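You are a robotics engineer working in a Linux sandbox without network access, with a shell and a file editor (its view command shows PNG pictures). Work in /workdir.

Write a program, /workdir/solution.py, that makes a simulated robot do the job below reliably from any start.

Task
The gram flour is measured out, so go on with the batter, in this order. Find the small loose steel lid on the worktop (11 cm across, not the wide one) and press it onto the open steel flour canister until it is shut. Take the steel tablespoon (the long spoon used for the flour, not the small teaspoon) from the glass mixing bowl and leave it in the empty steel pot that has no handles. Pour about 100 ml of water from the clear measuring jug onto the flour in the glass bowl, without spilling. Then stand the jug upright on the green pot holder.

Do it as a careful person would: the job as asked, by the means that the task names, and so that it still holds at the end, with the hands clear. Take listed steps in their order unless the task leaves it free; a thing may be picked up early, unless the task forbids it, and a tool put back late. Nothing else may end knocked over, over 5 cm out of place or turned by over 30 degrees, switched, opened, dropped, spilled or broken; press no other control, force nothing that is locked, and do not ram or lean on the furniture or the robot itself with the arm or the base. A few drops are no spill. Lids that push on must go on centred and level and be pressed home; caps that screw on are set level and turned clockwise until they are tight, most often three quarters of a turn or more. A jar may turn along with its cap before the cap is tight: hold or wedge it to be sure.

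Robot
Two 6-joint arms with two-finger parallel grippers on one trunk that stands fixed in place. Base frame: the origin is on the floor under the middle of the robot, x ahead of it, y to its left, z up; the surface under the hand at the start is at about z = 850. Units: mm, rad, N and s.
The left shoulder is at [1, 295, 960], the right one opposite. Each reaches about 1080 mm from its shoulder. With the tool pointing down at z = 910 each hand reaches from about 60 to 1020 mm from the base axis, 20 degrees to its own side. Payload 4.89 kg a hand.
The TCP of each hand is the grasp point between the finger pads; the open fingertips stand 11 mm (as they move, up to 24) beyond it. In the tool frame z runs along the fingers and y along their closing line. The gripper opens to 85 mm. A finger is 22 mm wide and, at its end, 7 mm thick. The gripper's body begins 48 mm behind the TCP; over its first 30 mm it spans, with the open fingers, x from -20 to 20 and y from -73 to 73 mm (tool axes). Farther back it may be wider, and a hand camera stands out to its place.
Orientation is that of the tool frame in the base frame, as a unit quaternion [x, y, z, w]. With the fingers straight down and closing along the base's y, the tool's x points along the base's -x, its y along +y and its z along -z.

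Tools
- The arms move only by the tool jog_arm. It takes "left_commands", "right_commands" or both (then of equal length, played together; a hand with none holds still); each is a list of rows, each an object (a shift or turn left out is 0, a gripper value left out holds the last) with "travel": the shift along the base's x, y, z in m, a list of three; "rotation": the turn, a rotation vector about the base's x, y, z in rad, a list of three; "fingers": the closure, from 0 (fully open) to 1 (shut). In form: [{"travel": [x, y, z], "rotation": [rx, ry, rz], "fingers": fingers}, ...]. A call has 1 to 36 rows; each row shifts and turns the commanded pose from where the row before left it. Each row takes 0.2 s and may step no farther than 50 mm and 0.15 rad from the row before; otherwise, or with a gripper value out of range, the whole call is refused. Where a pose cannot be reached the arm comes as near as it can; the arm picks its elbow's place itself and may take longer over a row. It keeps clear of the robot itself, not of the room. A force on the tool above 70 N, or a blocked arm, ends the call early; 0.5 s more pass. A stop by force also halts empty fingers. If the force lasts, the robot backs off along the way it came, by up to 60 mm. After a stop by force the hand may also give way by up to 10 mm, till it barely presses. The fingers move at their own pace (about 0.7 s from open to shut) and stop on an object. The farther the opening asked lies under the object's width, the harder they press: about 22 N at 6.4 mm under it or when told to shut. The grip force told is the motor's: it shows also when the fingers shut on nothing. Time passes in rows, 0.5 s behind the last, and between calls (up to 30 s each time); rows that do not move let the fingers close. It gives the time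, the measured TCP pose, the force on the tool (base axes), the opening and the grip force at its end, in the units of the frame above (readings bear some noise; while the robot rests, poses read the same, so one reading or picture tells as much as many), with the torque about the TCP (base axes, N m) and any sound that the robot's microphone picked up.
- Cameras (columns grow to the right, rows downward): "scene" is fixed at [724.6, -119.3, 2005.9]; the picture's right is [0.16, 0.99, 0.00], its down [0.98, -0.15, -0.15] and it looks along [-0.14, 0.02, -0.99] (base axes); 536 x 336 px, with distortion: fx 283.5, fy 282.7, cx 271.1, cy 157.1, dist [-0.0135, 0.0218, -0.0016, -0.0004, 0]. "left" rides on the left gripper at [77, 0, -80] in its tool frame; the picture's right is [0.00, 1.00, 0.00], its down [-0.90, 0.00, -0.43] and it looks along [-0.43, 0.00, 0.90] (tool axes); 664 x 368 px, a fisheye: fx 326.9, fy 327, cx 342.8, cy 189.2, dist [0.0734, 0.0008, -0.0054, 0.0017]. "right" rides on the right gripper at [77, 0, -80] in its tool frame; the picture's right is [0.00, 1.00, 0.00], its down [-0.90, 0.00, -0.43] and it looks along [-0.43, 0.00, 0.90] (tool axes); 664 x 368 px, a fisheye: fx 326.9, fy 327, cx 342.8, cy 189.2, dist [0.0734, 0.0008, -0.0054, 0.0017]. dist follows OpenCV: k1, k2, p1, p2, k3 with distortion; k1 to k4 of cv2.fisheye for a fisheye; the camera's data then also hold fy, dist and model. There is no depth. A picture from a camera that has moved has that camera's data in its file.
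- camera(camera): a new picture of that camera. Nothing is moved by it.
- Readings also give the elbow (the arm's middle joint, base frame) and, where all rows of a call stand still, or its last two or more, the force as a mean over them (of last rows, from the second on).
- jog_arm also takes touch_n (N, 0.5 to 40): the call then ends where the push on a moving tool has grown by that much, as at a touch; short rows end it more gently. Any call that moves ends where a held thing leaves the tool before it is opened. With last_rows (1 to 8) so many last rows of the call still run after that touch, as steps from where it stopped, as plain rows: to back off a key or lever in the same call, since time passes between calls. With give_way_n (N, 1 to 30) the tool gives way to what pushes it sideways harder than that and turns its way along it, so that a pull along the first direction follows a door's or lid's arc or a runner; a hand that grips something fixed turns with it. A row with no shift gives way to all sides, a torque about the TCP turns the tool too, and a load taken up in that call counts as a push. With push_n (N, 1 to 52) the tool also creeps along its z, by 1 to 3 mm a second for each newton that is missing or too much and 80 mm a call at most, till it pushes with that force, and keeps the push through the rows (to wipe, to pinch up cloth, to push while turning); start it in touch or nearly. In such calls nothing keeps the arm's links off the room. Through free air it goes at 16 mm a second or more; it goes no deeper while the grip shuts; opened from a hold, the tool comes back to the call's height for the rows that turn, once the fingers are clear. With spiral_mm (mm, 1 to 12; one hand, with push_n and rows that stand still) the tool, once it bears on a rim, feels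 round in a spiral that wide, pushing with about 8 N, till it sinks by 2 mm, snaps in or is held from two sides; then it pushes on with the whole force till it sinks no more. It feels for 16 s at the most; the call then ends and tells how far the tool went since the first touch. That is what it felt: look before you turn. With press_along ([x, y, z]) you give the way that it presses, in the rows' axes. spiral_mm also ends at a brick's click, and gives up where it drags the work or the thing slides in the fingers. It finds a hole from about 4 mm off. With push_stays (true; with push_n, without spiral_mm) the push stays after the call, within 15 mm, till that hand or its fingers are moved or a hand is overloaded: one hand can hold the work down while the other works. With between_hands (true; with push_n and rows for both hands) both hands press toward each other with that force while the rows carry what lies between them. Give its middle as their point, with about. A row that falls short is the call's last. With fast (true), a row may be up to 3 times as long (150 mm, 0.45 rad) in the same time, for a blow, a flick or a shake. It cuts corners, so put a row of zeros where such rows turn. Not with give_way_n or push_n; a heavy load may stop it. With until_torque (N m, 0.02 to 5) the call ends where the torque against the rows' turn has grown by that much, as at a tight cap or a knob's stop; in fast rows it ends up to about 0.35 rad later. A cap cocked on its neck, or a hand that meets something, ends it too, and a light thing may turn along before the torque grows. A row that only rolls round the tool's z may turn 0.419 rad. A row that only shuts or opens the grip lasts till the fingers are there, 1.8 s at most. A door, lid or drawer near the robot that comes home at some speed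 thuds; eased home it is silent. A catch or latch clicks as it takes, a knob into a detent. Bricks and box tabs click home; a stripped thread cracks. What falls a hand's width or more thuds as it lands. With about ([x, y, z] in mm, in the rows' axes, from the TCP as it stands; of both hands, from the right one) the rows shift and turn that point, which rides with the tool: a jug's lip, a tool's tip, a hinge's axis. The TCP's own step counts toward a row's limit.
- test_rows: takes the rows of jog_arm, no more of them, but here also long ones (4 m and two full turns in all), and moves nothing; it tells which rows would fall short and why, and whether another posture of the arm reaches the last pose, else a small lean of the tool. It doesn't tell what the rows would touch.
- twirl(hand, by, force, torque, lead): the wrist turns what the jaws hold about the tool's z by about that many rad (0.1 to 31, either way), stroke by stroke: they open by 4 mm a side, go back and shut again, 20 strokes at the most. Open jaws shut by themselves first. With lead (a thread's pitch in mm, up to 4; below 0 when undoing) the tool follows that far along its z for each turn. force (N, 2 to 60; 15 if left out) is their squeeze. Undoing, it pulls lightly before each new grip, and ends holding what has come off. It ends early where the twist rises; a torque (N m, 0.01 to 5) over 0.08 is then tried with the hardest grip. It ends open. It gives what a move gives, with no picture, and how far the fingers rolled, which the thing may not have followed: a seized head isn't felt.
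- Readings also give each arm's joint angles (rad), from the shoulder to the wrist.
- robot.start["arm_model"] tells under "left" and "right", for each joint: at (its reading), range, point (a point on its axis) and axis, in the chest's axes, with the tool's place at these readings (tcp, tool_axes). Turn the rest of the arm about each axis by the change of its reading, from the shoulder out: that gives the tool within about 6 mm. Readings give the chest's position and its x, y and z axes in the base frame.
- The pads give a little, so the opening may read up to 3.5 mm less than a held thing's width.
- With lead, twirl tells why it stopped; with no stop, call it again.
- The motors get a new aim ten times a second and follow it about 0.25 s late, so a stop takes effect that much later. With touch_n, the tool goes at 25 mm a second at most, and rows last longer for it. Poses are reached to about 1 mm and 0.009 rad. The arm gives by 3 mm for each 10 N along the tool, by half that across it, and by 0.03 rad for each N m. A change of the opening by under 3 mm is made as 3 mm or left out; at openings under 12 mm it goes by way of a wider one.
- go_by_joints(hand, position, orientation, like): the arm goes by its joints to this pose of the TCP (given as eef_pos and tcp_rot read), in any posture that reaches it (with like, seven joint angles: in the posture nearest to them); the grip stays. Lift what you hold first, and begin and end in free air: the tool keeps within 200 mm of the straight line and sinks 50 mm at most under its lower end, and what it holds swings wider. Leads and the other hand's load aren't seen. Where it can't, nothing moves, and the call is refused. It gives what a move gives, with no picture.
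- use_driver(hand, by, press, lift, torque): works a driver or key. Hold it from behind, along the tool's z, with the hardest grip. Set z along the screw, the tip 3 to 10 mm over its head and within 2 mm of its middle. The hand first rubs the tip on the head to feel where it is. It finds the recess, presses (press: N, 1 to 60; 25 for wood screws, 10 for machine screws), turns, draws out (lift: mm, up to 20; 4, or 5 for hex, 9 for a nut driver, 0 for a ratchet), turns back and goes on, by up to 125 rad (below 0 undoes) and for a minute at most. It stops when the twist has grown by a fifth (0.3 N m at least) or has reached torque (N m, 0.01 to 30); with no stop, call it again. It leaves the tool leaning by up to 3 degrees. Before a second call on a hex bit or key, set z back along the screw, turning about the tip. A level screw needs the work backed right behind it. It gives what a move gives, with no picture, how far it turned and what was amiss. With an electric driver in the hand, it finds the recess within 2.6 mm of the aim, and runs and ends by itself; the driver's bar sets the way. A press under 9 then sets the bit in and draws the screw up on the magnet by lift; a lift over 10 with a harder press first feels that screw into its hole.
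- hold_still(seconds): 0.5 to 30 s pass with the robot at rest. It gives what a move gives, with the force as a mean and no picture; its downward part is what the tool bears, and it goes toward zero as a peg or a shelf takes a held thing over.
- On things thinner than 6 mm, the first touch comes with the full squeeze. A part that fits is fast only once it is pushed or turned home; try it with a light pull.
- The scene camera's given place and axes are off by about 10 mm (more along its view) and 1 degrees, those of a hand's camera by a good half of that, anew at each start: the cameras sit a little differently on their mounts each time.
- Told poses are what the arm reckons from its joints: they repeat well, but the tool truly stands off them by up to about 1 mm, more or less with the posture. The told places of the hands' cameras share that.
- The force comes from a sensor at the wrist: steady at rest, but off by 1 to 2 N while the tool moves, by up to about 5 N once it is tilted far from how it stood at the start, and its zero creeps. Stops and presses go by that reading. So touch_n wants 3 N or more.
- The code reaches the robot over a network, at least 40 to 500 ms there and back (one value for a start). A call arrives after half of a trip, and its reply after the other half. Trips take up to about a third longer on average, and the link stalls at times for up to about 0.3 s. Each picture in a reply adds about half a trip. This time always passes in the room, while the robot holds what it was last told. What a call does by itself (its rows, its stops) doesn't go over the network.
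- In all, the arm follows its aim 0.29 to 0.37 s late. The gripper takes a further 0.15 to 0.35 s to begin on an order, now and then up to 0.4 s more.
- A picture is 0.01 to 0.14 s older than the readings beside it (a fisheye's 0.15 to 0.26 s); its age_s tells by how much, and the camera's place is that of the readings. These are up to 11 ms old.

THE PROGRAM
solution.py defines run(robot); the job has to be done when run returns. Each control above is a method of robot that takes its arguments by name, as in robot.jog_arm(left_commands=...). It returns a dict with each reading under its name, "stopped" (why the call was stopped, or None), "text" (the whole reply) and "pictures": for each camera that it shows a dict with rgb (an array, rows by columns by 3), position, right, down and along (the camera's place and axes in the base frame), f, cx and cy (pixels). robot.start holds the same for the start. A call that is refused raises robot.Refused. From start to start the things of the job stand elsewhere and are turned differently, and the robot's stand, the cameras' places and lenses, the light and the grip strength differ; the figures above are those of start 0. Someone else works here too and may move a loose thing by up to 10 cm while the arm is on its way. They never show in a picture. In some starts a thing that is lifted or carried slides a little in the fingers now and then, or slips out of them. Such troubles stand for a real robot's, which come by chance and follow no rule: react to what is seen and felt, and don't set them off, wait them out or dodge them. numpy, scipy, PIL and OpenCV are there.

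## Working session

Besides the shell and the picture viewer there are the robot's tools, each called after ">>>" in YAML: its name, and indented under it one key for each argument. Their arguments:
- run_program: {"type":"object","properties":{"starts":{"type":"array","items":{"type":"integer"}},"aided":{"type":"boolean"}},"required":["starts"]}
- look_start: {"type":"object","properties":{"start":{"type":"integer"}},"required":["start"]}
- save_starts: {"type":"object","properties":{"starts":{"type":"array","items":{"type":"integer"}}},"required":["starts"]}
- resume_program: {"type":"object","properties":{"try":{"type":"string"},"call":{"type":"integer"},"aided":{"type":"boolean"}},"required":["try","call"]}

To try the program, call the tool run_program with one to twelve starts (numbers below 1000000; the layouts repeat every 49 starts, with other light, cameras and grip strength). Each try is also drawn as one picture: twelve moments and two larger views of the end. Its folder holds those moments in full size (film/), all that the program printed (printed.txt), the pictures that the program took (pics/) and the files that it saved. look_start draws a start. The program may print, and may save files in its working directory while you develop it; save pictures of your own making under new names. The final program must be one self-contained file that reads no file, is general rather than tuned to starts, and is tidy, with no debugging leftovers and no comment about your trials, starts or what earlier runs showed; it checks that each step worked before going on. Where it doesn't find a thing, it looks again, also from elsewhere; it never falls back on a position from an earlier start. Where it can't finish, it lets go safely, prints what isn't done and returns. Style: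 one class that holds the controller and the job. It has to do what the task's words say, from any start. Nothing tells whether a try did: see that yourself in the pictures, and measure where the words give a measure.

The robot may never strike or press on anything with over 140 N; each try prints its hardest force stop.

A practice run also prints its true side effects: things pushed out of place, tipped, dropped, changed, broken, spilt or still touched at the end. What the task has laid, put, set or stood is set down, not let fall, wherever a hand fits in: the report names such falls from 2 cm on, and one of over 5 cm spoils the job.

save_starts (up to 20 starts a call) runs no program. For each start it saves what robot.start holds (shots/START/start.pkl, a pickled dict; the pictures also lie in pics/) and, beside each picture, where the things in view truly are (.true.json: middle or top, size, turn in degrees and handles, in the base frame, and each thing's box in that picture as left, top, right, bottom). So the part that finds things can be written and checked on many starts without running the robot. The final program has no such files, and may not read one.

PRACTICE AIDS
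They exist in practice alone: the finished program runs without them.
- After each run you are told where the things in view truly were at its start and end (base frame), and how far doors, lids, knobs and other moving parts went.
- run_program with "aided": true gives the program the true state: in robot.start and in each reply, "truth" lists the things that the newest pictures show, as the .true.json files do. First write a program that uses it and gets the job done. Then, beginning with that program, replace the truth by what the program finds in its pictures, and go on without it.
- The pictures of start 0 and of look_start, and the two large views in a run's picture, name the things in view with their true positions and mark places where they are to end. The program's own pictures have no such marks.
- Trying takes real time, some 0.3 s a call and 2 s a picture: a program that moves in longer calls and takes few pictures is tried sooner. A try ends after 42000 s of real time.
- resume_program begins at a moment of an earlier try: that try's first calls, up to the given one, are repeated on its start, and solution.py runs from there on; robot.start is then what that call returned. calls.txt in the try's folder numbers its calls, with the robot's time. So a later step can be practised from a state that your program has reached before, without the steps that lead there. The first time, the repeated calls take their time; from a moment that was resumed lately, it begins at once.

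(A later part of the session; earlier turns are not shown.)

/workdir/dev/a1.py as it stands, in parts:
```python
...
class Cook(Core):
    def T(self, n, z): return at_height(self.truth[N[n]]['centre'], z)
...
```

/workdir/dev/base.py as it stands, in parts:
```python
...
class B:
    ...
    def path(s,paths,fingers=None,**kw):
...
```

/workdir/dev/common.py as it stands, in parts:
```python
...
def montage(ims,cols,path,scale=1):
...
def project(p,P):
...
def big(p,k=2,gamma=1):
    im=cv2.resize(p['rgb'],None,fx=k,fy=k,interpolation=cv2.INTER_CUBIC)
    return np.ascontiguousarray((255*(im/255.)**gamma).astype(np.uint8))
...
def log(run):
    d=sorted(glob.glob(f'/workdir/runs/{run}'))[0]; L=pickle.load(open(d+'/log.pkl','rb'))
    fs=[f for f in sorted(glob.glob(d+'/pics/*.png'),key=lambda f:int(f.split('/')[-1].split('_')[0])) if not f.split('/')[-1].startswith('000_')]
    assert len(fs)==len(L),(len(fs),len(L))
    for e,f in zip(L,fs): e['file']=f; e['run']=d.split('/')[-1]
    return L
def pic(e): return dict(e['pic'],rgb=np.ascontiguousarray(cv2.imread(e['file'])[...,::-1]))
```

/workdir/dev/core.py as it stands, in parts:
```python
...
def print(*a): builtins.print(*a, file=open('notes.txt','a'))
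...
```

>>> run_program:
  starts: [5,6,7,8,9,11,12,14,15,16,17,18]
  aided: true

```text
start 5: the program ran to its end; ended at 479 s after 205 calls; force stops 0; side effects: none; picture: runs/020_start5/film.png
truly, at the start (base frame, mm): gram flour canister middle [480.0, 103.0, 912.0], turned 162.0 degrees; steel tablespoon middle [918.0, -117.0, 905.0], turned -152.0 degrees; small steel pot middle [480.0, -60.0, 894.0], turned -90.0 degrees; measuring jug middle [765.0, -265.0, 922.0], turned -125.0 degrees; glass mixing bowl middle [952.0, -81.0, 890.0], turned -90.0 degrees; pot holder middle [470.0, -255.0, 856.0], turned -84.0 degrees; gram flour canister lid middle [490.0, 310.0, 859.0], turned -90.0 degrees; ladle middle [650.0, -50.0, 894.0], turned -86.0 degrees
truly, at the end (base frame, mm): gram flour canister middle [477.0, 100.0, 912.0], turned 161.0 degrees; steel tablespoon middle [507.0, -66.0, 904.0], turned -160.0 degrees; small steel pot middle [533.0, -56.0, 894.0], turned -90.0 degrees; measuring jug middle [484.0, -249.0, 933.0], turned 31.0 degrees; glass mixing bowl middle [952.0, -81.0, 890.0], turned -90.0 degrees; pot holder middle [470.0, -255.0, 856.0], turned -84.0 degrees; gram flour canister lid middle [477.0, 100.0, 970.0], turned -86.0 degrees
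truly, parts that move: big burner knob turns from 0 (shut) to 170 (open) degrees: 0 at the start, 0 to 0 on the way, 0 at the end; kitchen scale tare button slides from 0 (shut) to 2 (open) mm: -0 at the start, -0 to -0 on the way, -0 at the end; pot cupboard drawer slides from 0 (shut) to 575 (open) mm: 0 at the start, 0 to 0 on the way, 0 at the end

start 6: the program ran to its end; ended at 420 s after 206 calls; force stops 0; side effects: none; picture: runs/020_start6/film.png
truly, at the start (base frame, mm): gram flour canister middle [422.0, 172.0, 912.0], turned 6.0 degrees; steel tablespoon middle [868.0, -117.0, 905.0], turned -152.0 degrees; small steel pot middle [420.0, -103.0, 894.0], turned -176.0 degrees; measuring jug middle [821.0, -301.0, 922.0], turned -14.0 degrees; glass mixing bowl middle [902.0, -81.0, 890.0], turned -90.0 degrees; pot holder middle [378.0, -385.0, 856.0], turned 137.0 degrees; steel kadai pan middle [745.0, -590.0, 1036.0], turned -65.0 degrees; ladle middle [600.0, -50.0, 894.0], turned -86.0 degrees; big burner knob middle [556.0, -590.0, 906.0], turned to 0.0 degrees (shut 0.0, open 170.0); big burner pan support middle [745.0, -590.0, 964.0], turned -90.0 degrees; skimmer middle [931.0, -470.0, 1237.0], turned -175.0 degrees; gram flour canister lid middle [440.0, 310.0, 859.0], turned -90.0 degrees; chopped coriander bowl middle [705.0, -40.0, 868.0], turned -90.0 degrees; turner middle [930.0, -570.0, 1246.0], turned 180.0 degrees
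truly, at the end (base frame, mm): gram flour canister middle [419.0, 171.0, 912.0], turned 4.0 degrees; steel tablespoon middle [400.0, -130.0, 906.0], turned -152.0 degrees; small steel pot middle [420.0, -103.0, 894.0], turned -176.0 degrees; measuring jug middle [392.0, -384.0, 933.0], turned 20.0 degrees; glass mixing bowl middle [902.0, -81.0, 890.0], turned -90.0 degrees; pot holder middle [378.0, -385.0, 856.0], turned 137.0 degrees; gram flour canister lid middle [419.0, 171.0, 970.0], turned -89.0 degrees
truly, parts that move: big burner knob turns from 0 (shut) to 170 (open) degrees: 0 at the start, 0 to 0 on the way, 0 at the end; kitchen scale tare button slides from 0 (shut) to 2 (open) mm: -0 at the start, -0 to -0 on the way, -0 at the end; top brown cabinet drawer slides from 0 (shut) to 575 (open) mm: 0 at the start, 0 to 0 on the way, 0 at the end; second brown cabinet drawer slides from 0 (shut) to 575 (open) mm: 0 at the start, 0 to 0 on the way, 0 at the end

start 7: the program ran to its end; ended at 449 s after 205 calls; force stops 0; side effects: none; picture: runs/020_start7/film.png
truly, at the start (base frame, mm): gram flour canister middle [501.0, 120.0, 912.0], turned -179.0 degrees; steel tablespoon middle [918.0, -117.0, 905.0], turned -152.0 degrees; small steel pot middle [439.0, -60.0, 894.0], turned -21.0 degrees; measuring jug middle [765.0, -265.0, 922.0], turned -125.0 degrees; glass mixing bowl middle [952.0, -81.0, 890.0], turned -90.0 degrees; pot holder middle [508.0, -346.0, 856.0], turned -114.0 degrees; gram flour canister lid middle [490.0, 310.0, 859.0], turned -90.0 degrees; ladle middle [650.0, -50.0, 894.0], turned -86.0 degrees; chopped onion bowl middle [750.0, 150.0, 868.0], turned -90.0 degrees; spice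 box lid middle [695.0, 360.0, 857.0], turned -90.0 degrees; teaspoon middle [500.0, 500.0, 857.0], turned -90.0 degrees; chopped green chilli bowl middle [745.0, 55.0, 868.0], turned -90.0 degrees
truly, at the end (base frame, mm): gram flour canister middle [497.0, 118.0, 912.0], turned 178.0 degrees; steel tablespoon middle [417.0, -78.0, 904.0], turned -141.0 degrees; small steel pot middle [439.0, -60.0, 894.0], turned -21.0 degrees; measuring jug middle [514.0, -333.0, 933.0], turned 82.0 degrees; glass mixing bowl middle [952.0, -81.0, 890.0], turned -90.0 degrees; pot holder middle [507.0, -346.0, 856.0], turned -114.0 degrees; gram flour canister lid middle [497.0, 118.0, 970.0], turned -94.0 degrees
truly, parts that move: big burner knob turns from 0 (shut) to 170 (open) degrees: 0 at the start, 0 to 0 on the way, 0 at the end; pot cupboard drawer slides from 0 (shut) to 575 (open) mm: 0 at the start, 0 to 0 on the way, 0 at the end; kitchen scale tare button slides from 0 (shut) to 2 (open) mm: -0 at the start, -0 to -0 on the way, -0 at the end

start 8: the program ran to its end; ended at 438 s after 204 calls; force stops 0; side effects: none; picture: runs/020_start8/film.png
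truly, at the start (base frame, mm): gram flour canister middle [464.0, 168.0, 912.0], turned -19.0 degrees; steel tablespoon middle [968.0, -117.0, 905.0], turned -152.0 degrees; small steel pot middle [459.0, -42.0, 894.0], turned 113.0 degrees; measuring jug middle [986.0, -306.0, 922.0], turned -163.0 degrees; glass mixing bowl middle [1002.0, -81.0, 890.0], turned -90.0 degrees; pot holder middle [513.0, -364.0, 856.0], turned -138.0 degrees
truly, at the end (base frame, mm): gram flour canister middle [464.0, 164.0, 912.0], turned -22.0 degrees; steel tablespoon middle [438.0, -60.0, 904.0], turned -141.0 degrees; small steel pot middle [460.0, -42.0, 894.0], turned 113.0 degrees; measuring jug middle [520.0, -351.0, 933.0], turned 81.0 degrees; glass mixing bowl middle [1002.0, -81.0, 890.0], turned -90.0 degrees; pot holder middle [513.0, -364.0, 856.0], turned -138.0 degrees; gram flour canister lid middle [464.0, 164.0, 970.0], turned -92.0 degrees
truly, parts that move: big burner knob turns from 0 (shut) to 170 (open) degrees: 0 at the start, 0 to 0 on the way, 0 at the end; kitchen scale tare button slides from 0 (shut) to 2 (open) mm: -0 at the start, -0 to -0 on the way, -0 at the end; top brown cabinet drawer slides from 0 (shut) to 575 (open) mm: 0 at the start, 0 to 0 on the way, 0 at the end; pot cupboard drawer slides from 0 (shut) to 575 (open) mm: 0 at the start, 0 to 0 on the way, 0 at the end

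start 9: the program ran to its end; ended at 392 s after 205 calls; force stops 0; side effects: none; picture: runs/020_start9/film.png
truly, at the start (base frame, mm): gram flour canister middle [543.0, 161.0, 912.0], turned 148.0 degrees; steel tablespoon middle [968.0, -117.0, 905.0], turned -152.0 degrees; small steel pot middle [498.0, -53.0, 894.0], turned -37.0 degrees; measuring jug middle [855.0, -286.0, 922.0], turned 178.0 degrees; glass mixing bowl middle [1002.0, -81.0, 890.0], turned -90.0 degrees; pot holder middle [505.0, -359.0, 856.0], turned -177.0 degrees; gram flour canister lid middle [540.0, 310.0, 859.0], turned -90.0 degrees; ladle middle [700.0, -50.0, 894.0], turned -86.0 degrees; chopped onion bowl middle [800.0, 150.0, 868.0], turned -90.0 degrees; chopped green chilli bowl middle [795.0, 55.0, 868.0], turned -90.0 degrees; spice box lid middle [745.0, 360.0, 857.0], turned -90.0 degrees; chopped coriander bowl middle [805.0, -40.0, 868.0], turned -90.0 degrees; teaspoon middle [550.0, 500.0, 857.0], turned -90.0 degrees
truly, at the end (base frame, mm): gram flour canister middle [540.0, 159.0, 912.0], turned 148.0 degrees; steel tablespoon middle [479.0, -74.0, 904.0], turned -142.0 degrees; small steel pot middle [498.0, -53.0, 894.0], turned -37.0 degrees; measuring jug middle [534.0, -336.0, 932.0], turned 82.0 degrees; glass mixing bowl middle [1002.0, -83.0, 890.0], turned -92.0 degrees; pot holder middle [503.0, -360.0, 856.0], turned -176.0 degrees; gram flour canister lid middle [540.0, 159.0, 970.0], turned -87.0 degrees
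truly, parts that move: big burner knob turns from 0 (shut) to 170 (open) degrees: 0 at the start, 0 to 0 on the way, 0 at the end; kitchen scale tare button slides from 0 (shut) to 2 (open) mm: -0 at the start, -0 to -0 on the way, -0 at the end; top brown cabinet drawer slides from 0 (shut) to 575 (open) mm: 0 at the start, 0 to 0 on the way, 0 at the end; pot cupboard drawer slides from 0 (shut) to 575 (open) mm: 0 at the start, 0 to 0 on the way, 0 at the end

start 11: the program ran to its end; ended at 471 s after 205 calls; force stops 0; side effects: none; picture: runs/020_start11/film.png
truly, at the start (base frame, mm): gram flour canister middle [447.0, 227.0, 912.0], turned -88.0 degrees; steel tablespoon middle [918.0, -67.0, 905.0], turned -152.0 degrees; small steel pot middle [462.0, 27.0, 894.0], turned 17.0 degrees; measuring jug middle [848.0, -247.0, 922.0], turned -26.0 degrees; glass mixing bowl middle [952.0, -31.0, 890.0], turned -90.0 degrees; pot holder middle [431.0, -284.0, 856.0], turned 119.0 degrees; ladle middle [650.0, 0.0, 894.0], turned -86.0 degrees; gram flour canister lid middle [490.0, 360.0, 859.0], turned -90.0 degrees; chopped onion bowl middle [750.0, 200.0, 868.0], turned -90.0 degrees; spice box lid middle [695.0, 410.0, 857.0], turned -90.0 degrees; chopped coriander bowl middle [755.0, 10.0, 868.0], turned -90.0 degrees; teaspoon middle [500.0, 550.0, 857.0], turned -90.0 degrees; chopped green chilli bowl middle [745.0, 105.0, 868.0], turned -90.0 degrees
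truly, at the end (base frame, mm): gram flour canister middle [449.0, 218.0, 912.0], turned -90.0 degrees; steel tablespoon middle [442.0, 2.0, 905.0], turned -135.0 degrees; small steel pot middle [456.0, 29.0, 894.0], turned 17.0 degrees; measuring jug middle [443.0, -271.0, 933.0], turned 66.0 degrees; glass mixing bowl middle [952.0, -31.0, 890.0], turned -90.0 degrees; pot holder middle [431.0, -284.0, 856.0], turned 120.0 degrees; gram flour canister lid middle [449.0, 218.0, 970.0], turned -92.0 degrees
truly, parts that move: big burner knob turns from 0 (shut) to 170 (open) degrees: 0 at the start, 0 to 0 on the way, 0 at the end; kitchen scale tare button slides from 0 (shut) to 2 (open) mm: -0 at the start, -0 to -0 on the way, -0 at the end; top brown cabinet drawer slides from 0 (shut) to 575 (open) mm: 0 at the start, 0 to 0 on the way, 0 at the end; second brown cabinet drawer slides from 0 (shut) to 575 (open) mm: 0 at the start, 0 to 0 on the way, 0 at the end; pot cupboard drawer slides from 0 (shut) to 575 (open) mm: 0 at the start, 0 to 0 on the way, 0 at the end

start 12: the program ran to its end; ended at 375 s after 204 calls; force stops 0; side effects: none; picture: runs/020_start12/film.png
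truly, at the start (base frame, mm): gram flour canister middle [340.0, 124.0, 912.0], turned -35.0 degrees; steel tablespoon middle [868.0, -117.0, 905.0], turned -152.0 degrees; small steel pot middle [430.0, -60.0, 894.0], turned -90.0 degrees; measuring jug middle [716.0, -306.0, 922.0], turned -15.0 degrees; glass mixing bowl middle [902.0, -81.0, 890.0], turned -90.0 degrees; pot holder middle [367.0, -268.0, 856.0], turned -11.0 degrees; ladle middle [600.0, -50.0, 894.0], turned -86.0 degrees; gram flour canister lid middle [440.0, 310.0, 859.0], turned -90.0 degrees; big burner knob middle [556.0, -590.0, 906.0], turned to 0.0 degrees (shut 0.0, open 170.0); chopped coriander bowl middle [705.0, -40.0, 868.0], turned -90.0 degrees; steel kadai pan middle [745.0, -590.0, 1036.0], turned -65.0 degrees
truly, at the end (base frame, mm): gram flour canister middle [341.0, 121.0, 912.0], turned -34.0 degrees; steel tablespoon middle [405.0, -74.0, 904.0], turned -150.0 degrees; small steel pot middle [430.0, -60.0, 894.0], turned -90.0 degrees; measuring jug middle [379.0, -260.0, 933.0], turned 41.0 degrees; glass mixing bowl middle [903.0, -81.0, 890.0], turned -90.0 degrees; pot holder middle [369.0, -267.0, 856.0], turned -11.0 degrees; gram flour canister lid middle [341.0, 121.0, 970.0], turned -92.0 degrees
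truly, parts that move: big burner knob turns from 0 (shut) to 170 (open) degrees: 0 at the start, 0 to 0 on the way, 0 at the end; kitchen scale tare button slides from 0 (shut) to 2 (open) mm: -0 at the start, -0 to -0 on the way, -0 at the end; top brown cabinet drawer slides from 0 (shut) to 575 (open) mm: 0 at the start, 0 to 0 on the way, 0 at the end

start 14: the program ran to its end; ended at 437 s after 207 calls; force stops 0; side effects: none; picture: runs/020_start14/film.png
truly, at the start (base frame, mm): gram flour canister middle [455.0, 128.0, 912.0], turned -100.0 degrees; steel tablespoon middle [968.0, -117.0, 905.0], turned -152.0 degrees; small steel pot middle [530.0, -60.0, 894.0], turned -90.0 degrees; measuring jug middle [815.0, -265.0, 922.0], turned -125.0 degrees; glass mixing bowl middle [1002.0, -81.0, 890.0], turned -90.0 degrees; pot holder middle [486.0, -289.0, 856.0], turned 123.0 degrees; gram flour canister lid middle [540.0, 310.0, 859.0], turned -90.0 degrees; ladle middle [700.0, -50.0, 894.0], turned -86.0 degrees
truly, at the end (base frame, mm): gram flour canister middle [454.0, 123.0, 912.0], turned -103.0 degrees; steel tablespoon middle [508.0, -78.0, 904.0], turned -141.0 degrees; small steel pot middle [530.0, -60.0, 894.0], turned -90.0 degrees; measuring jug middle [512.0, -270.0, 933.0], turned 76.0 degrees; glass mixing bowl middle [1002.0, -81.0, 890.0], turned -90.0 degrees; pot holder middle [485.0, -290.0, 856.0], turned 123.0 degrees; gram flour canister lid middle [454.0, 123.0, 970.0], turned -84.0 degrees
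truly, parts that move: big burner knob turns from 0 (shut) to 170 (open) degrees: 0 at the start, 0 to 0 on the way, 0 at the end; top brown cabinet drawer slides from 0 (shut) to 575 (open) mm: 0 at the start, 0 to 0 on the way, 0 at the end; kitchen scale tare button slides from 0 (shut) to 2 (open) mm: -0 at the start, -0 to -0 on the way, -0 at the end; pot cupboard drawer slides from 0 (shut) to 575 (open) mm: 0 at the start, 0 to 0 on the way, 0 at the end

start 15: the program ran to its end; ended at 417 s after 206 calls; force stops 0; side effects: none; picture: runs/020_start15/film.png
truly, at the start (base frame, mm): gram flour canister middle [545.0, 164.0, 912.0], turned 97.0 degrees; steel tablespoon middle [968.0, -117.0, 905.0], turned -152.0 degrees; small steel pot middle [525.0, -35.0, 894.0], turned 100.0 degrees; measuring jug middle [853.0, -292.0, 922.0], turned 0.0 degrees; glass mixing bowl middle [1002.0, -81.0, 890.0], turned -90.0 degrees; pot holder middle [520.0, -277.0, 856.0], turned -9.0 degrees; ladle middle [700.0, -50.0, 894.0], turned -86.0 degrees; gram flour canister lid middle [540.0, 310.0, 859.0], turned -90.0 degrees
truly, at the end (base frame, mm): gram flour canister middle [543.0, 163.0, 912.0], turned 96.0 degrees; steel tablespoon middle [504.0, -54.0, 904.0], turned -140.0 degrees; small steel pot middle [525.0, -35.0, 894.0], turned 100.0 degrees; measuring jug middle [525.0, -264.0, 933.0], turned 82.0 degrees; glass mixing bowl middle [1002.0, -81.0, 890.0], turned -90.0 degrees; pot holder middle [520.0, -275.0, 856.0], turned -9.0 degrees; gram flour canister lid middle [543.0, 163.0, 970.0], turned -87.0 degrees
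truly, parts that move: big burner knob turns from 0 (shut) to 170 (open) degrees: 0 at the start, 0 to 0 on the way, 0 at the end; kitchen scale tare button slides from 0 (shut) to 2 (open) mm: -0 at the start, -0 to -0 on the way, -0 at the end; pot cupboard drawer slides from 0 (shut) to 575 (open) mm: 0 at the start, 0 to 0 on the way, 0 at the end

start 16: the program ran to its end; ended at 402 s after 207 calls; force stops 0; side effects: none; picture: runs/020_start16/film.png
truly, at the start (base frame, mm): gram flour canister middle [447.0, 164.0, 912.0], turned -122.0 degrees; steel tablespoon middle [968.0, -117.0, 905.0], turned -152.0 degrees; small steel pot middle [450.0, -87.0, 894.0], turned -165.0 degrees; measuring jug middle [815.0, -265.0, 922.0], turned -125.0 degrees; glass mixing bowl middle [1002.0, -81.0, 890.0], turned -90.0 degrees; pot holder middle [481.0, -292.0, 856.0], turned -90.0 degrees; gram flour canister lid middle [540.0, 310.0, 859.0], turned -90.0 degrees; teaspoon middle [550.0, 500.0, 857.0], turned -90.0 degrees; spice box lid middle [745.0, 360.0, 857.0], turned -90.0 degrees
truly, at the end (base frame, mm): gram flour canister middle [447.0, 164.0, 912.0], turned -121.0 degrees; steel tablespoon middle [430.0, -106.0, 904.0], turned -140.0 degrees; small steel pot middle [450.0, -87.0, 894.0], turned -165.0 degrees; measuring jug middle [492.0, -279.0, 933.0], turned 65.0 degrees; glass mixing bowl middle [1002.0, -81.0, 890.0], turned -90.0 degrees; pot holder middle [481.0, -292.0, 856.0], turned -90.0 degrees
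truly, parts that move: big burner knob turns from 0 (shut) to 170 (open) degrees: 0 at the start, 0 to 0 on the way, 0 at the end; kitchen scale tare button slides from 0 (shut) to 2 (open) mm: -0 at the start, -0 to -0 on the way, -0 at the end; top brown cabinet drawer slides from 0 (shut) to 575 (open) mm: 0 at the start, 0 to 0 on the way, 0 at the end; pot cupboard drawer slides from 0 (shut) to 575 (open) mm: 0 at the start, 0 to 0 on the way, 0 at the end

start 17: the program ran to its end; ended at 395 s after 203 calls; force stops 0; side effects: none; picture: runs/020_start17/film.png
truly, at the start (base frame, mm): gram flour canister middle [442.0, 104.0, 912.0], turned -158.0 degrees; steel tablespoon middle [868.0, -117.0, 905.0], turned -152.0 degrees; small steel pot middle [386.0, -76.0, 894.0], turned -7.0 degrees; measuring jug middle [715.0, -265.0, 922.0], turned -125.0 degrees; glass mixing bowl middle [902.0, -81.0, 890.0], turned -90.0 degrees; pot holder middle [406.0, -317.0, 856.0], turned 28.0 degrees; gram flour canister lid middle [440.0, 310.0, 859.0], turned -90.0 degrees; chopped onion bowl middle [700.0, 150.0, 868.0], turned -90.0 degrees; spice box lid middle [645.0, 360.0, 857.0], turned -90.0 degrees; chopped green chilli bowl middle [695.0, 55.0, 868.0], turned -90.0 degrees; teaspoon middle [450.0, 500.0, 857.0], turned -90.0 degrees; ladle middle [600.0, -50.0, 894.0], turned -86.0 degrees; coriander powder cup middle [822.0, 313.0, 868.0], turned -90.0 degrees; kitchen scale tare button middle [582.0, 550.0, 869.0], slid to -0.0 (shut 0.0, open 2.0); cumin seed cup middle [803.0, 374.0, 868.0], turned -90.0 degrees; chopped coriander bowl middle [705.0, -40.0, 868.0], turned -90.0 degrees
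truly, at the end (base frame, mm): gram flour canister middle [444.0, 101.0, 912.0], turned -156.0 degrees; steel tablespoon middle [437.0, -89.0, 904.0], turned -140.0 degrees; small steel pot middle [458.0, -71.0, 894.0], turned -7.0 degrees; measuring jug middle [433.0, -305.0, 933.0], turned 64.0 degrees; glass mixing bowl middle [902.0, -81.0, 890.0], turned -90.0 degrees; pot holder middle [406.0, -317.0, 856.0], turned 28.0 degrees; gram flour canister lid middle [444.0, 101.0, 970.0], turned -89.0 degrees
truly, parts that move: kitchen scale tare button slides from 0 (shut) to 2 (open) mm: -0 at the start, -0 to -0 on the way, -0 at the end; big burner knob turns from 0 (shut) to 170 (open) degrees: 0 at the start, 0 to 0 on the way, 0 at the end

start 18: the program ran to its end; ended at 407 s after 204 calls; force stops 0; side effects: none; picture: runs/020_start18/film.png
truly, at the start (base frame, mm): gram flour canister middle [443.0, 166.0, 912.0], turned 15.0 degrees; steel tablespoon middle [868.0, -67.0, 905.0], turned -152.0 degrees; small steel pot middle [416.0, -35.0, 894.0], turned 51.0 degrees; measuring jug middle [715.0, -215.0, 922.0], turned -125.0 degrees; glass mixing bowl middle [902.0, -31.0, 890.0], turned -90.0 degrees; pot holder middle [450.0, -310.0, 856.0], turned 179.0 degrees; ladle middle [600.0, 0.0, 894.0], turned -86.0 degrees; chopped coriander bowl middle [705.0, 10.0, 868.0], turned -90.0 degrees; gram flour canister lid middle [440.0, 360.0, 859.0], turned -90.0 degrees; steel kadai pan middle [745.0, -540.0, 1036.0], turned -65.0 degrees; big burner knob middle [556.0, -540.0, 906.0], turned to 0.0 degrees (shut 0.0, open 170.0)
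truly, at the end (base frame, mm): gram flour canister middle [441.0, 164.0, 912.0], turned 15.0 degrees; steel tablespoon middle [397.0, -56.0, 904.0], turned -131.0 degrees; small steel pot middle [416.0, -35.0, 894.0], turned 51.0 degrees; measuring jug middle [462.0, -299.0, 933.0], turned 63.0 degrees; glass mixing bowl middle [902.0, -31.0, 890.0], turned -90.0 degrees; pot holder middle [450.0, -310.0, 856.0], turned 179.0 degrees; gram flour canister lid middle [441.0, 164.0, 970.0], turned -91.0 degrees
truly, parts that move: big burner knob turns from 0 (shut) to 170 (open) degrees: 0 at the start, 0 to 0 on the way, 0 at the end; kitchen scale tare button slides from 0 (shut) to 2 (open) mm: -0 at the start, -0 to -0 on the way, -0 at the end
```

```bash
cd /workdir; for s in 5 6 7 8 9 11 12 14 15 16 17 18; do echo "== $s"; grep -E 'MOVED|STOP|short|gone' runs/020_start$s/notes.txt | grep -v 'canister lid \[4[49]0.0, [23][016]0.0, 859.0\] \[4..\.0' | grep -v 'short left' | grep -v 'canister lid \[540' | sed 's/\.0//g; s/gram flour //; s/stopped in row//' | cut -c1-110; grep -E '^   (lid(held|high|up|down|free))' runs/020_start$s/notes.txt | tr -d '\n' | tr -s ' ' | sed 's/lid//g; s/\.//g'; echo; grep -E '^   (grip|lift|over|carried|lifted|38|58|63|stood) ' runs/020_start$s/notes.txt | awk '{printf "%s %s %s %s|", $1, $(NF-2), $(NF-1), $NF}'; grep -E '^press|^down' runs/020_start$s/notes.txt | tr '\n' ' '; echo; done
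```

```text
== 5
MOVED 140.9 small steel pot [480, -60, 894] [515, -58, 894] -90 -90 0
STOP 140.9  5 (right hand): the held thing left the tool; the comma
MOVED 142.4 small steel pot [515, -58, 894] [533, -56, 894] -90 -90 0
 held [0 0 0] t 0 sq13 high [ 0 0 -1] t 1 sq17 up [ 0 -0 -2] t 3 sq16 down [-1 -1 -2] t 1 sq16 free [-1 -1 -4] t 0 sq-0
grip y-150 t20 w16.8|lift y-149 t22 w16.8|over y-157 t31 w16.8|carried y78 t1 w5.3|lifted y79 t2 w7.2|38 y81 t36 w7.2|58 y82 t56 w7.2|38 y82 t36 w7.2|63 y83 t61 w7.2|over y32 t2 w7.2|stood y31 t1 w32.9|press 1003.5 1001.4 48.8 1002.2 down True 984.3 
== 6
MOVED 113.2 canister [422, 172, 912] [419, 171, 913] 6 6 0
STOP 123.1  5 (left hand): the held thing left the tool; the comman
short right 10 [031, 154, 0, 04, 142, 1.616, 196]
 held [-0 1 -1] t 0 sq12 high [ 0 0 -2] t 1 sq15 up [ 0 -0 -2] t 5 sq15 down [-0 0 -3] t 1 sq13 free [-0 0 -4] t 0 sq-1
grip y-149 t20 w16.6|lift y-147 t36 w16.3|over y-134 t45 w16.3|carried y86 t1 w3.2|lifted y85 t2 w7.0|38 y79 t36 w7.0|58 y80 t56 w7.0|38 y80 t36 w7.0|63 y80 t61 w7.0|over y20 t2 w7.0|stood y20 t1 w32.6|press 1003.8 1002.1 47.1 1002.7 down True 985.0 
== 7
STOP 129.8  5 (left hand): the held thing left the tool; the comman
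 held [-1 1 0] t 1 sq10 high [ 0 1 -1] t 1 sq14 up [-0 0 -1] t 5 sq12 down [-2 -0 -1] t 0 sq14 free [-2 -0 -4] t 0 sq0
grip y-150 t20 w16.8|lift y-150 t20 w16.8|over y-138 t30 w16.8|carried y79 t1 w5.1|lifted y81 t2 w7.0|38 y82 t36 w7.0|58 y83 t56 w7.0|38 y82 t36 w7.0|63 y84 t61 w7.0|over y82 t3 w7.0|stood y82 t1 w32.8|press 1003.9 1002.0 47.9 1002.5 down True 983.9 
== 8
MOVED 116.3 canister [464, 168, 912] [464, 165, 913] -19 -20 0
STOP 126.7  5 (left hand): the held thing left the tool; the comman
short right 26 [072, 1.148, 0, 035, 1.264, 1.328, -0.738]
short right 20 [089, 1.15, 0, 04, 1.267, 1.377, -0.66]
short right 12 [0.122, 1.154, 0, 044, 1.265, 1.475, -0.49]
short right 77 [0.154, 1.201, 0, 024, 1.229, 1.569, -0.337]
short right 12 [082, 1.108, 0, 037, 1.374, 1.785, -0.234]
short right 13 [026, 1.161, 0, 019, 1.306, 1.623, -0.976]
short right 6 [021, 1.164, 0, 026, 1.302, 1.613, -163]
short right 76 [077, 1.194, 0, 047, 1.166, 1.623, 0.948]
 held [-1 -1 0] t 0 sq11 high [0 0 0] t 1 sq14 up [ 0 -1 0] t 5 sq15 down [-0 -1 -1] t 1 sq15 free [-1 -1 -4] t 0 sq-1
grip y-150 t20 w16.7|lift y-150 t20 w16.7|over y-138 t25 w16.7|carried y79 t1 w4.3|lifted y79 t2 w7.3|38 y81 t36 w7.3|58 y81 t56 w7.3|38 y81 t36 w7.3|63 y82 t61 w7.3|over y81 t2 w7.3|stood y81 t1 w32.1|press 1003.8 1002.0 48.0 1002.8 down True 983.6 
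== 9
MOVED 102.5 canister [543, 161, 912] [540, 159, 913] 148 148 0
STOP 111.9  5 (left hand): the held thing left the tool; the comman
short right 26 [07, 1.14, 0, 058, 1.276, 1.33, -0.749]
short right 20 [087, 1.159, 0, 019, 1.255, 1.377, -0.66]
short right 12 [0.122, 1.164, 0, 021, 1.253, 1.477, -0.494]
short right 76 [0.152, 1.197, 0, 028, 1.229, 1.571, -0.342]
 held [ 1 0 -1] t 1 sq12 high [ 0 0 -1] t 1 sq16 up [ 0 -1 -2] t 5 sq16 down [-0 -1 -2] t 1 sq17 free [-0 -1 -4] t 0 sq-0
grip y-149 t20 w16.8|lift y-147 t35 w16.8|over y-126 t84 w3.9|carried y81 t1 w4.8|lifted y82 t2 w7.1|38 y81 t36 w7.1|58 y82 t56 w7.1|38 y82 t36 w7.1|63 y82 t61 w7.1|over y74 t8 w3.9|stood y82 t1 w32.0|press 1003.7 1001.9 48.3 1002.4 down True 1007.7 
== 11
MOVED 82.1 canister [447, 227, 912] [450, 219, 912] -88 -88 0
STOP 139.9  5 (left hand): the held thing left the tool; the comman
short right 8 [0.222, 1.11, 0, 019, 1.129, 1.569, -0.271]
MOVED 219.2 small steel pot [462, 27, 894] [457, 29, 894] 17 17 0
 held [0 1 0] t 1 sq10 high [ 0 1 -1] t 1 sq15 up [ 0 1 -1] t 4 sq17 down [-1 0 -2] t 0 sq15 free [-0 0 -4] t 0 sq0
grip y-150 t20 w16.8|lift y-145 t48 w16.3|over y-111 t81 w3.6|carried y82 t1 w5.3|lifted y83 t2 w7.2|38 y82 t36 w7.2|58 y82 t56 w7.2|38 y81 t36 w7.2|63 y82 t61 w7.2|over y61 t2 w7.2|stood y66 t1 w32.9|press 1004.0 1002.1 48.2 1002.7 down True 986.6 
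== 12
STOP 105  5 (left hand): the held thing left the tool; the comman
 held [0 0 0] t 1 sq13 high [0 0 0] t 0 sq16 up [ 0 0 -1] t 4 sq17 down [-0 -1 -1] t 1 sq17 free [-0 -0 -4] t 0 sq0
grip y-149 t20 w16.8|lift y-149 t20 w16.8|over y-148 t30 w16.8|carried y82 t1 w4.3|lifted y84 t2 w7.2|38 y82 t36 w7.2|58 y83 t56 w7.2|38 y82 t36 w7.2|63 y84 t61 w7.2|over y42 t2 w7.2|stood y41 t1 w32.9|press 1004.5 1002.5 47.5 1003.2 down True 985.7 
== 14
STOP 118.6  12 (right hand): the held thing left the tool; the comm
STOP 130.6  5 (left hand): the held thing left the tool; the comman
short right 25 [07, 1.141, 0, 054, 1.274, 1.328, -0.742]
short right 20 [089, 1.152, 0, 037, 1.264, 1.379, -0.656]
short right 11 [0.124, 1.162, 0, 024, 1.255, 1.478, -0.497]
short right 76 [0.152, 1.175, 0, 075, 1.253, 1.569, -0.337]
 held [-1 0 0] t 0 sq12 high [ 0 1 -2] t 1 sq16 up [ 0 -1 -3] t 4 sq15 down [-0 -1 -3] t 1 sq18 free [-1 -1 -4] t 0 sq-0
grip y-150 t20 w16.6|lift y-150 t20 w16.6|over y-138 t27 w16.6|carried y81 t1 w5.2|lifted y81 t2 w7.0|38 y79 t36 w6.7|58 y79 t56 w6.7|38 y72 t38 w4.4|63 y67 t63 w4.4|over y64 t5 w4.1|stood y76 t1 w31.8|press 1003.7 1002.1 47.7 1002.6 down True 1016.0 
== 15
STOP 122.7  5 (left hand): the held thing left the tool; the comman
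short right 28 [063, 1.136, 0, 065, 1.276, 1.306, -0.785]
short right 22 [082, 1.145, 0, 047, 1.271, 1.358, -0.688]
short right 16 [0.103, 1.155, 0, 031, 1.265, 1.421, -0.599]
short right 77 [0.152, 1.199, 0, 03, 1.232, 1.571, -0.335]
short right 11 [08, 138, 0, 086, 1.105, 1.651, 0.557]
 held [2 0 0] t 0 sq12 high [1 1 1] t 1 sq15 up [2 1 0] t 5 sq13 down [1 0 0] t 0 sq13 free [ 1 0 -4] t 0 sq-0
grip y-150 t20 w16.8|lift y-150 t20 w16.8|over y-138 t25 w16.8|carried y82 t1 w4.8|lifted y83 t2 w7.2|38 y83 t36 w7.2|58 y84 t56 w7.2|38 y83 t36 w7.2|63 y85 t61 w7.2|over y82 t3 w7.2|stood y82 t1 w32.8|press 1003.2 1001.4 47.8 1002.4 down True 984.5 
== 16
STOP 83.2  4 (left hand): the held thing left the tool; the comman
STOP 84.6  3 (left hand): the held thing left the tool; the comman
STOP 85.6  1 (left hand): the held thing left the tool; the comman
MOVED 92.7 teaspoon [550, 500, 857] [548, 512, 857] -90 -94 18
MOVED 92.7 spice box lid [745, 360, 857] [749, 360, 857] -90 -90 0
STOP 92.7  7 (right hand): the held thing left the tool; the comma
short right 26 [07, 1.147, 0, 04, 1.264, 1.328, -0.738]
short right 20 [087, 1.129, 0, 082, 1.29, 1.379, -0.658]
short right 13 [0.115, 1.164, 0, 021, 1.253, 1.454, -0.532]
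short right 78 [0.152, 1.204, 0, 019, 1.225, 1.569, -0.337]
 held [ -0 -0 -10] t 0 sq3 high [ 101 203 -206] t 159 sq-1 up [ 102 199 -114] t 159 sq-1 down [100 206 -97] t 159 sq-1 free [100 206 -97] t 159 sq-1
grip y-149 t20 w16.8|lift y-149 t20 w16.8|over y-138 t25 w16.8|carried y81 t1 w4.8|lifted y83 t2 w7.2|38 y83 t36 w7.2|58 y84 t56 w7.2|38 y83 t36 w7.2|63 y85 t61 w7.2|over y63 t2 w7.2|stood y65 t1 w32.8|press 995.0 931.9 26.2 990.1 down True 983.6 
== 17
MOVED 106.9 small steel pot [386, -76, 894] [458, -71, 894] -7 -7 0
 held [ 1 -1 0] t 0 sq11 high [0 0 1] t 0 sq11 up [0 1 0] t 5 sq10 down [0 0 1] t 0 sq11 free [ 0 0 -4] t 0 sq-1
grip y-150 t20 w16.6|lift y-150 t20 w16.6|over y-138 t29 w16.6|carried y81 t1 w5.1|lifted y82 t2 w7.0|38 y83 t37 w6.4|58 y84 t56 w6.4|38 y83 t37 w6.4|63 y85 t61 w6.4|over y53 t5 w5.8|stood y64 t1 w32.0|press 1004.1 1002.1 48.6 1002.8 down True 1000.5 
== 18
STOP 115.3  5 (left hand): the held thing left the tool; the comman
 held [ 0 -0 0] t 0 sq11 high [0 0 1] t 1 sq16 up [0 1 0] t 4 sq15 down [0 0 0] t 0 sq16 free [ 0 1 -4] t 0 sq-0
grip y-150 t20 w16.6|lift y-150 t20 w16.6|over y-128 t29 w16.6|carried y79 t1 w5.1|lifted y80 t2 w7.0|38 y81 t36 w7.0|58 y81 t56 w7.0|38 y81 t36 w7.0|63 y83 t61 w7.0|over y61 t2 w7.0|stood y63 t1 w32.6|press 1003.9 1002.2 46.7 1002.8 down True 984.2 
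```

```bash
cd /workdir/dev; sed -n 10,32p ../runs/020_start9/notes.txt | cut -c1-100; cat > /tmp/a.py <<'E'
import sys; sys.path.insert(0,'/workdir/dev')
from common import *
import os
np.set_printoptions(precision=0)
for d in sorted(glob.glob('/workdir/runs/0[12][90]_*')):
    if not os.path.exists(d+'/log.pkl'): continue
    L=log(d.split('/')[-1]); out=[]; r0=None
    for e in L:
        r=e['read']
        if e['tag'] in('jug2grip','level','tilt38','tilt58','tilt62','tilt63','overholder') and e['cam']=='right':
            R=Rot.from_quat(r['right_tcp_rot']).as_matrix(); q=R.T@(np.array(e['truth']['measuring jug']['centre'])-r['right_eef_pos'])
            if r0 is None: r0=q; g=r['right_grip_force']
            else: out.append('%d,%d'%tuple((q-r0)[[0,2]].round()))
    sp=[e['read']['right_grip_force'] for e in L if e['tag']=='spoongrip']
    print(d[-9:],'g',g,sp,' '.join(out))
E
python3 /tmp/a.py; grep -n "" ../runs/020_start16/calls.txt | sed -n 48,66p | cut -c1-170
```

```text
short left 21 [0.25, 0.136, 0.0, 1.754, 1.89, 1.569, -2.456]
press 1003.7 1001.9 48.3 1002.4
   shut 135.1 [540, 159, 970] y-87 t0 w85.1
short right 26 [0.07, 1.14, 0.0, 0.058, 1.276, 1.33, -0.749]
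short right 20 [0.087, 1.159, 0.0, 0.019, 1.255, 1.377, -0.66]
short right 12 [0.122, 1.164, 0.0, 0.021, 1.253, 1.477, -0.494]
   grip False 167.9 [970, -118, 905] y-149 t20 w16.8
short right 76 [0.152, 1.197, 0.0, 0.028, 1.229, 1.571, -0.342]
   lift 171.6 [945, -132, 927] y-147 t35 w16.8
[ 895.3 -156.6 1006.1]
   over 176.2 [485, -76, 1039] y-126 t84 w3.9
-140 [ 425.5 -114.2 1100.1]
   down True 977 181.1 [486, -75, 917] y-127 t85 w3.7
   left 188.0 [479, -74, 904] y-142 t19 w42.8
[498. -53.   0.]
stage [ 868.  -286.5  850. ] -2 -115 -1 -98 58
   carried False 219.4 [855, -259, 938] y81 t1 w4.8
   lifted False 249.8 [855, -259, 943] y82 t2 w7.1
   38 267.5 [1014, 38, 1026] y81 t36 w7.1
   58 280.2 [1014, 33, 1018] y82 t56 w7.1
   38 318.5 [1015, 38, 1026] y82 t36 w7.1
   63 333.0 [1014, 29, 1021] y82 t61 w7.1
end yaw -100 40
19_start0 g 21.5 [22.2] -1,0 0,0 0,0 0,0 -1,-1
19_start1 g 29.0 [28.5] 1,-1 0,-1 -1,0 0,-1 0,0
19_start2 g 42.6 [42.8] 0,-1 0,-1 0,-1 -3,3 -4,3
0_start11 g 39.0 [38.7] 0,-1 0,0 0,0 1,2 1,2 0,2 1,2 0,2
0_start12 g 39.9 [39.8] 1,0 1,0 0,-1 0,-1 0,-1 0,-1 0,0 1,0
0_start14 g 30.4 [29.4] 0,-1 1,8 2,7 1,16 0,23 1,22 1,26 2,30
0_start15 g 20.7 [21.2] 0,0 0,0 0,0 0,-1 0,0 0,0 0,0 0,0
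0_start16 g 22.7 [23.2] -1,0 -1,-1 -1,0 -1,0 -1,0 -1,0 0,0 -1,0
0_start17 g 34.7 [35.0] 0,0 0,7 0,7 -1,7 -1,7 0,7 -2,6 -3,15
0_start18 g 40.7 [40.9] 0,0 -1,0 0,-1 0,0 -1,0 0,-1 0,-1 0,0
20_start5 g 34.7 [34.5] -1,-1 0,0 0,0 -1,0 -1,0 -1,0 0,-1 -1,0
20_start6 g 38.0 [38.2] -1,0 -3,-1 -3,-1 -1,0 -2,-1 -2,-2 -1,-1 0,1
20_start7 g 33.0 [32.5] 0,-1 0,0 0,0 0,-1 0,-1 1,0 0,-1 0,-1
20_start8 g 38.5 [38.7] 0,0 -1,0 0,-1 -1,0 -1,0 -1,-1 -1,0 -1,0
20_start9 g 31.1 [30.7] 0,0 -1,0 0,0 0,0 -1,0 -1,0 -6,19 -5,23
48:48 72.4 s jog_arm
49:49 73.8 s jog_arm
50:50 75.1 s jog_arm
51:51 76.9 s jog_arm
52:52 78.3 s jog_arm
53:53 81.7 s jog_arm
54:54 83.2 s jog_arm
55:55 84.6 s jog_arm
56:56 85.6 s jog_arm
57:57 85.7 s camera
58:58 85.8 s camera
59:59 90.9 s jog_arm
60:60 92.7 s jog_arm
61:61 95.1 s jog_arm
62:62 95.2 s camera
63:63 95.3 s camera
64:64 97.8 s jog_arm
65:65 99.9 s jog_arm
66:66 101.5 s jog_arm
```

```bash
cd /workdir/dev
cat > /tmp/a.py <<'E'
import sys; sys.path.insert(0,'/workdir/dev')
from common import *
np.set_printoptions(precision=1)
L=log('020_start16'); ims=[]
for e in L:
    if e['tag'] in('lidlow','lidheld','lidhigh'):
        r=e['read']; t=e['truth']['gram flour canister lid']
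        print(e['tag'],e['cam'],t['centre'],t['tilt'],*[r[h+k] for h in('left','right') for k in('_eef_pos','_force','_gripper_width')])
        if e['tag']=='lidheld': ims.append(big(pic(e),1,0.6))
L=log('020_start14')
for e in L:
    if e['tag']=='lidhigh': ims.append(big(pic(e),1,0.6))
montage(ims,2,'/workdir/viz/a.png')
E
python3 /tmp/a.py; head -5 ../runs/020_start16/notes.txt
```

```text
lidlow left [540.0, 310.0, 859.0] 0 [522.3, 376.3, 903.8] [-0.3, -0.8, 0.4] 57.2 [558.8, 238.4, 903.3] [-0.3, -0.3, -0.2] 57.2
lidheld left [542.0, 305.0, 859.0] 0 [526.5, 363.5, 882.9] [-1.6, 3.3, 3.4] 53.6 [557.4, 246.9, 881.6] [-0.1, -5.2, -0.5] 58.4
lidheld right [542.0, 305.0, 859.0] 0 [526.5, 363.5, 882.9] [-1.6, 3.3, 3.4] 53.6 [557.4, 246.9, 881.6] [-0.1, -5.2, -0.5] 58.4
lidhigh left [548.0, 367.0, 878.0] 159 [430.6, 218.5, 1097.7] [0.3, -0.7, 0.1] 56.8 [460.9, 108.9, 1099.2] [-0.6, -0.2, -0.9] 56.8
lidhigh right [548.0, 367.0, 878.0] 159 [430.6, 218.5, 1097.7] [0.3, -0.7, 0.1] 56.8 [460.9, 108.9, 1099.2] [-0.6, -0.2, -0.9] 56.8
MOVED 70.6 gram flour canister lid [540.0, 310.0, 859.0] [542.0, 304.0, 859.0] -90.0 -91.0 0
STOP 83.2 stopped in row 4 (left hand): the held thing left the tool; the comman
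STOP 84.6 stopped in row 3 (left hand): the held thing left the tool; the comman
STOP 85.6 stopped in row 1 (left hand): the held thing left the tool; the comman
   lidheld [ -0.  -0. -10.] t 0 sq3
```

View /workdir/viz/a.png

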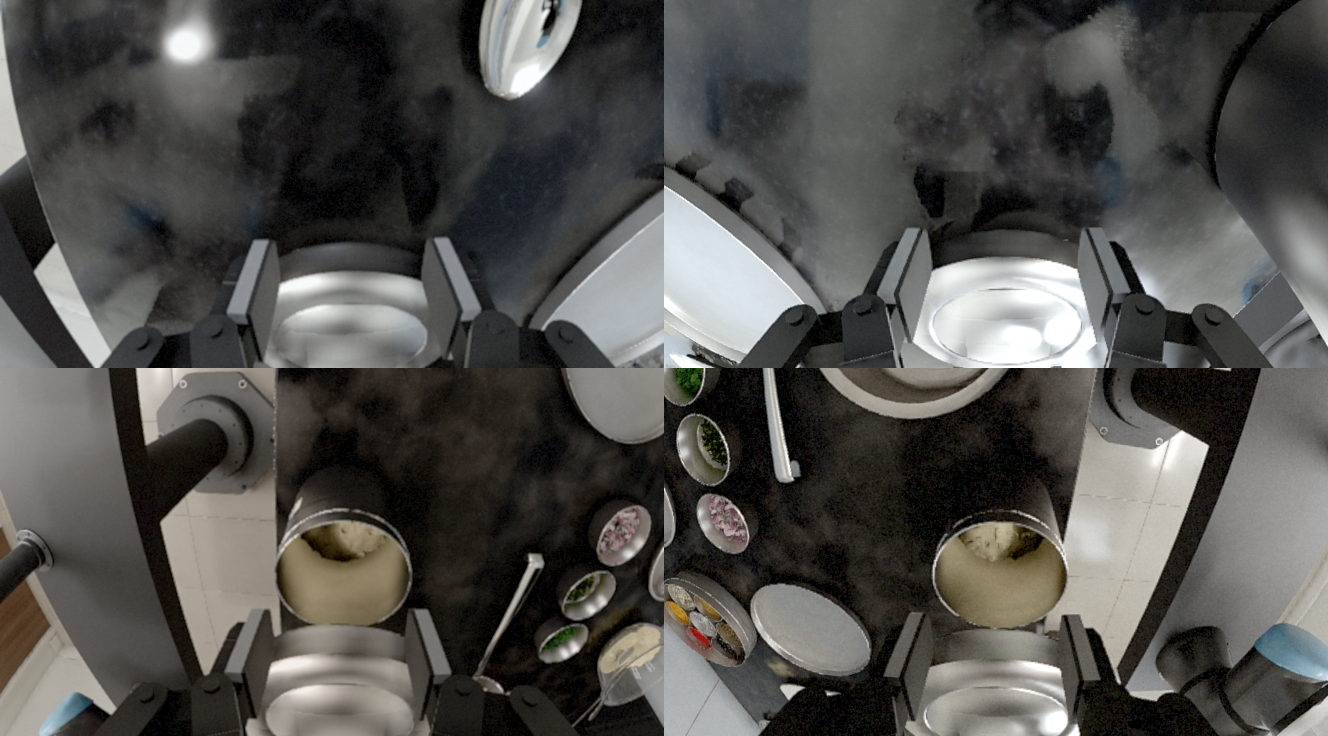

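```bash
cd /workdir/dev
cat >> common.py <<'E'
import os
def runs(pat='0*'): return [d.split('/')[-1] for d in sorted(glob.glob('/workdir/runs/'+pat)) if os.path.exists(d+'/log.pkl')]
N = dict(lid='gram flour canister lid', can='gram flour canister', pot='small steel pot', bowl='glass mixing bowl', spoon='steel tablespoon', jug='measuring jug', holder='pot holder')
E
cat > /tmp/a.py <<'E'
import sys; sys.path.insert(0,'/workdir/dev')
from common import *
ims=[]
for r in runs()[:15]:
    e=log(r)[0]; p=pic(e); c=np.array(e['truth'][N['bowl']]['centre'])
    g=np.arange(0,1,1.); X,Y=np.meshgrid(np.arange(300,1080,3.),np.arange(-500,480,3.),indexing='ij')
    uv=project(p,np.stack([X,Y,np.full_like(X,920)],-1)).astype(np.float32); ims.append(cv2.remap(p['rgb'],uv[...,0],uv[...,1],cv2.INTER_CUBIC))
montage(ims[:12],4,'/workdir/viz/a.png',1.1)
E
python3 /tmp/a.py
```

```text
(no output)
```

View /workdir/viz/a.png

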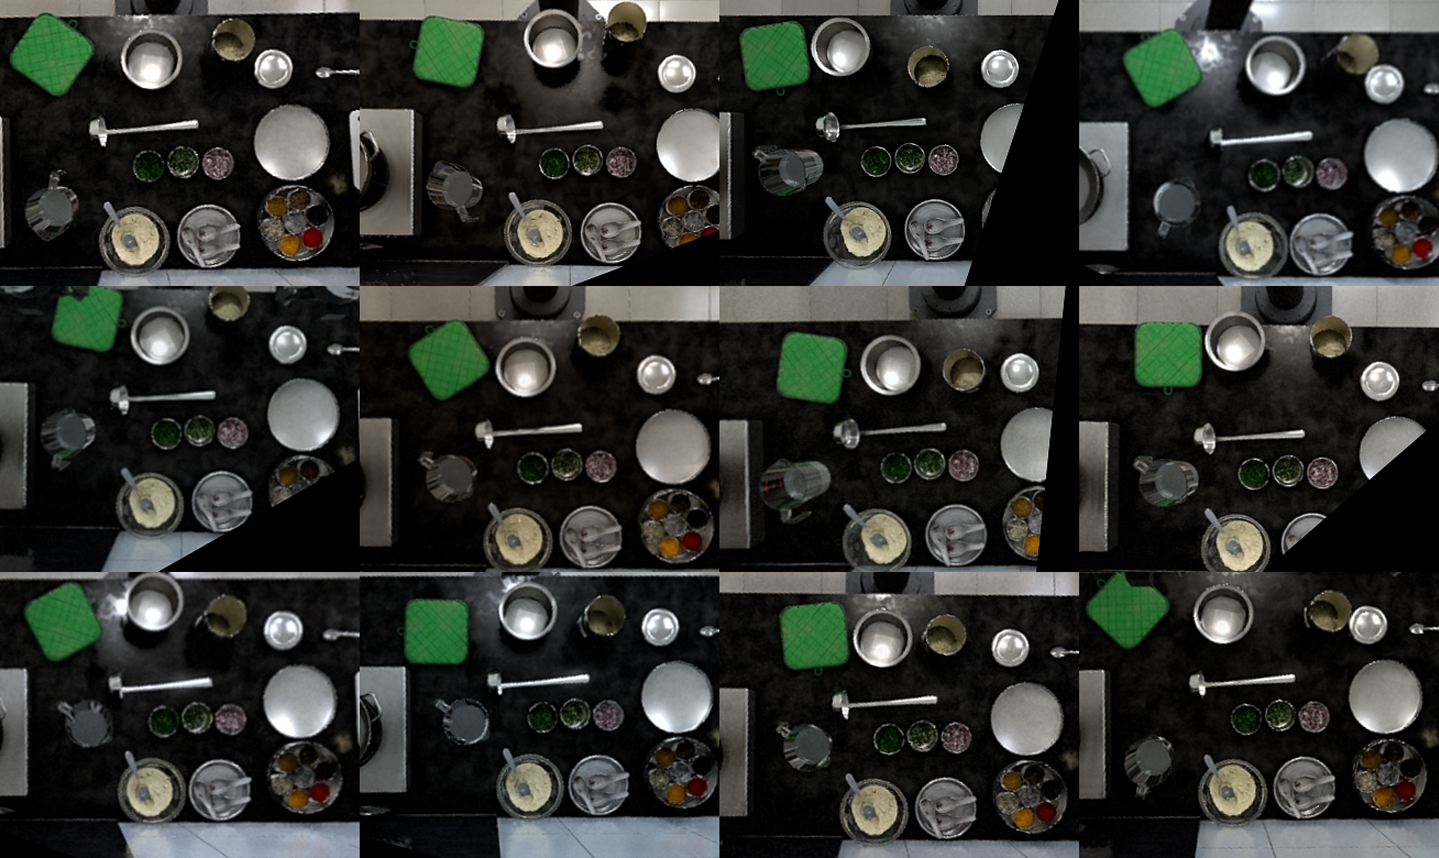

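```bash
cd /workdir/dev; cat > /tmp/a.py <<'E'
import sys; sys.path.insert(0,'/workdir/dev')
from common import *
ims=[]
for r in ('020_start7','020_start12'):
    L=log(r); seen={}
    for e in L:
        k=seen[e['tag']]=seen.get(e['tag'],-1)+1
        if (e['tag'],k) in (('calib',1),('lid',0),('pot',0),('bowl',0),('spoon',0),('potspoon',0),('jug',0),('jug',1),('jugend',0)): ims.append(big(pic(e),1,0.8)[:,60:-60])
montage(ims,3,'/workdir/viz/a.png',0.8)
E
python3 /tmp/a.py
```

```text
(no output)
```

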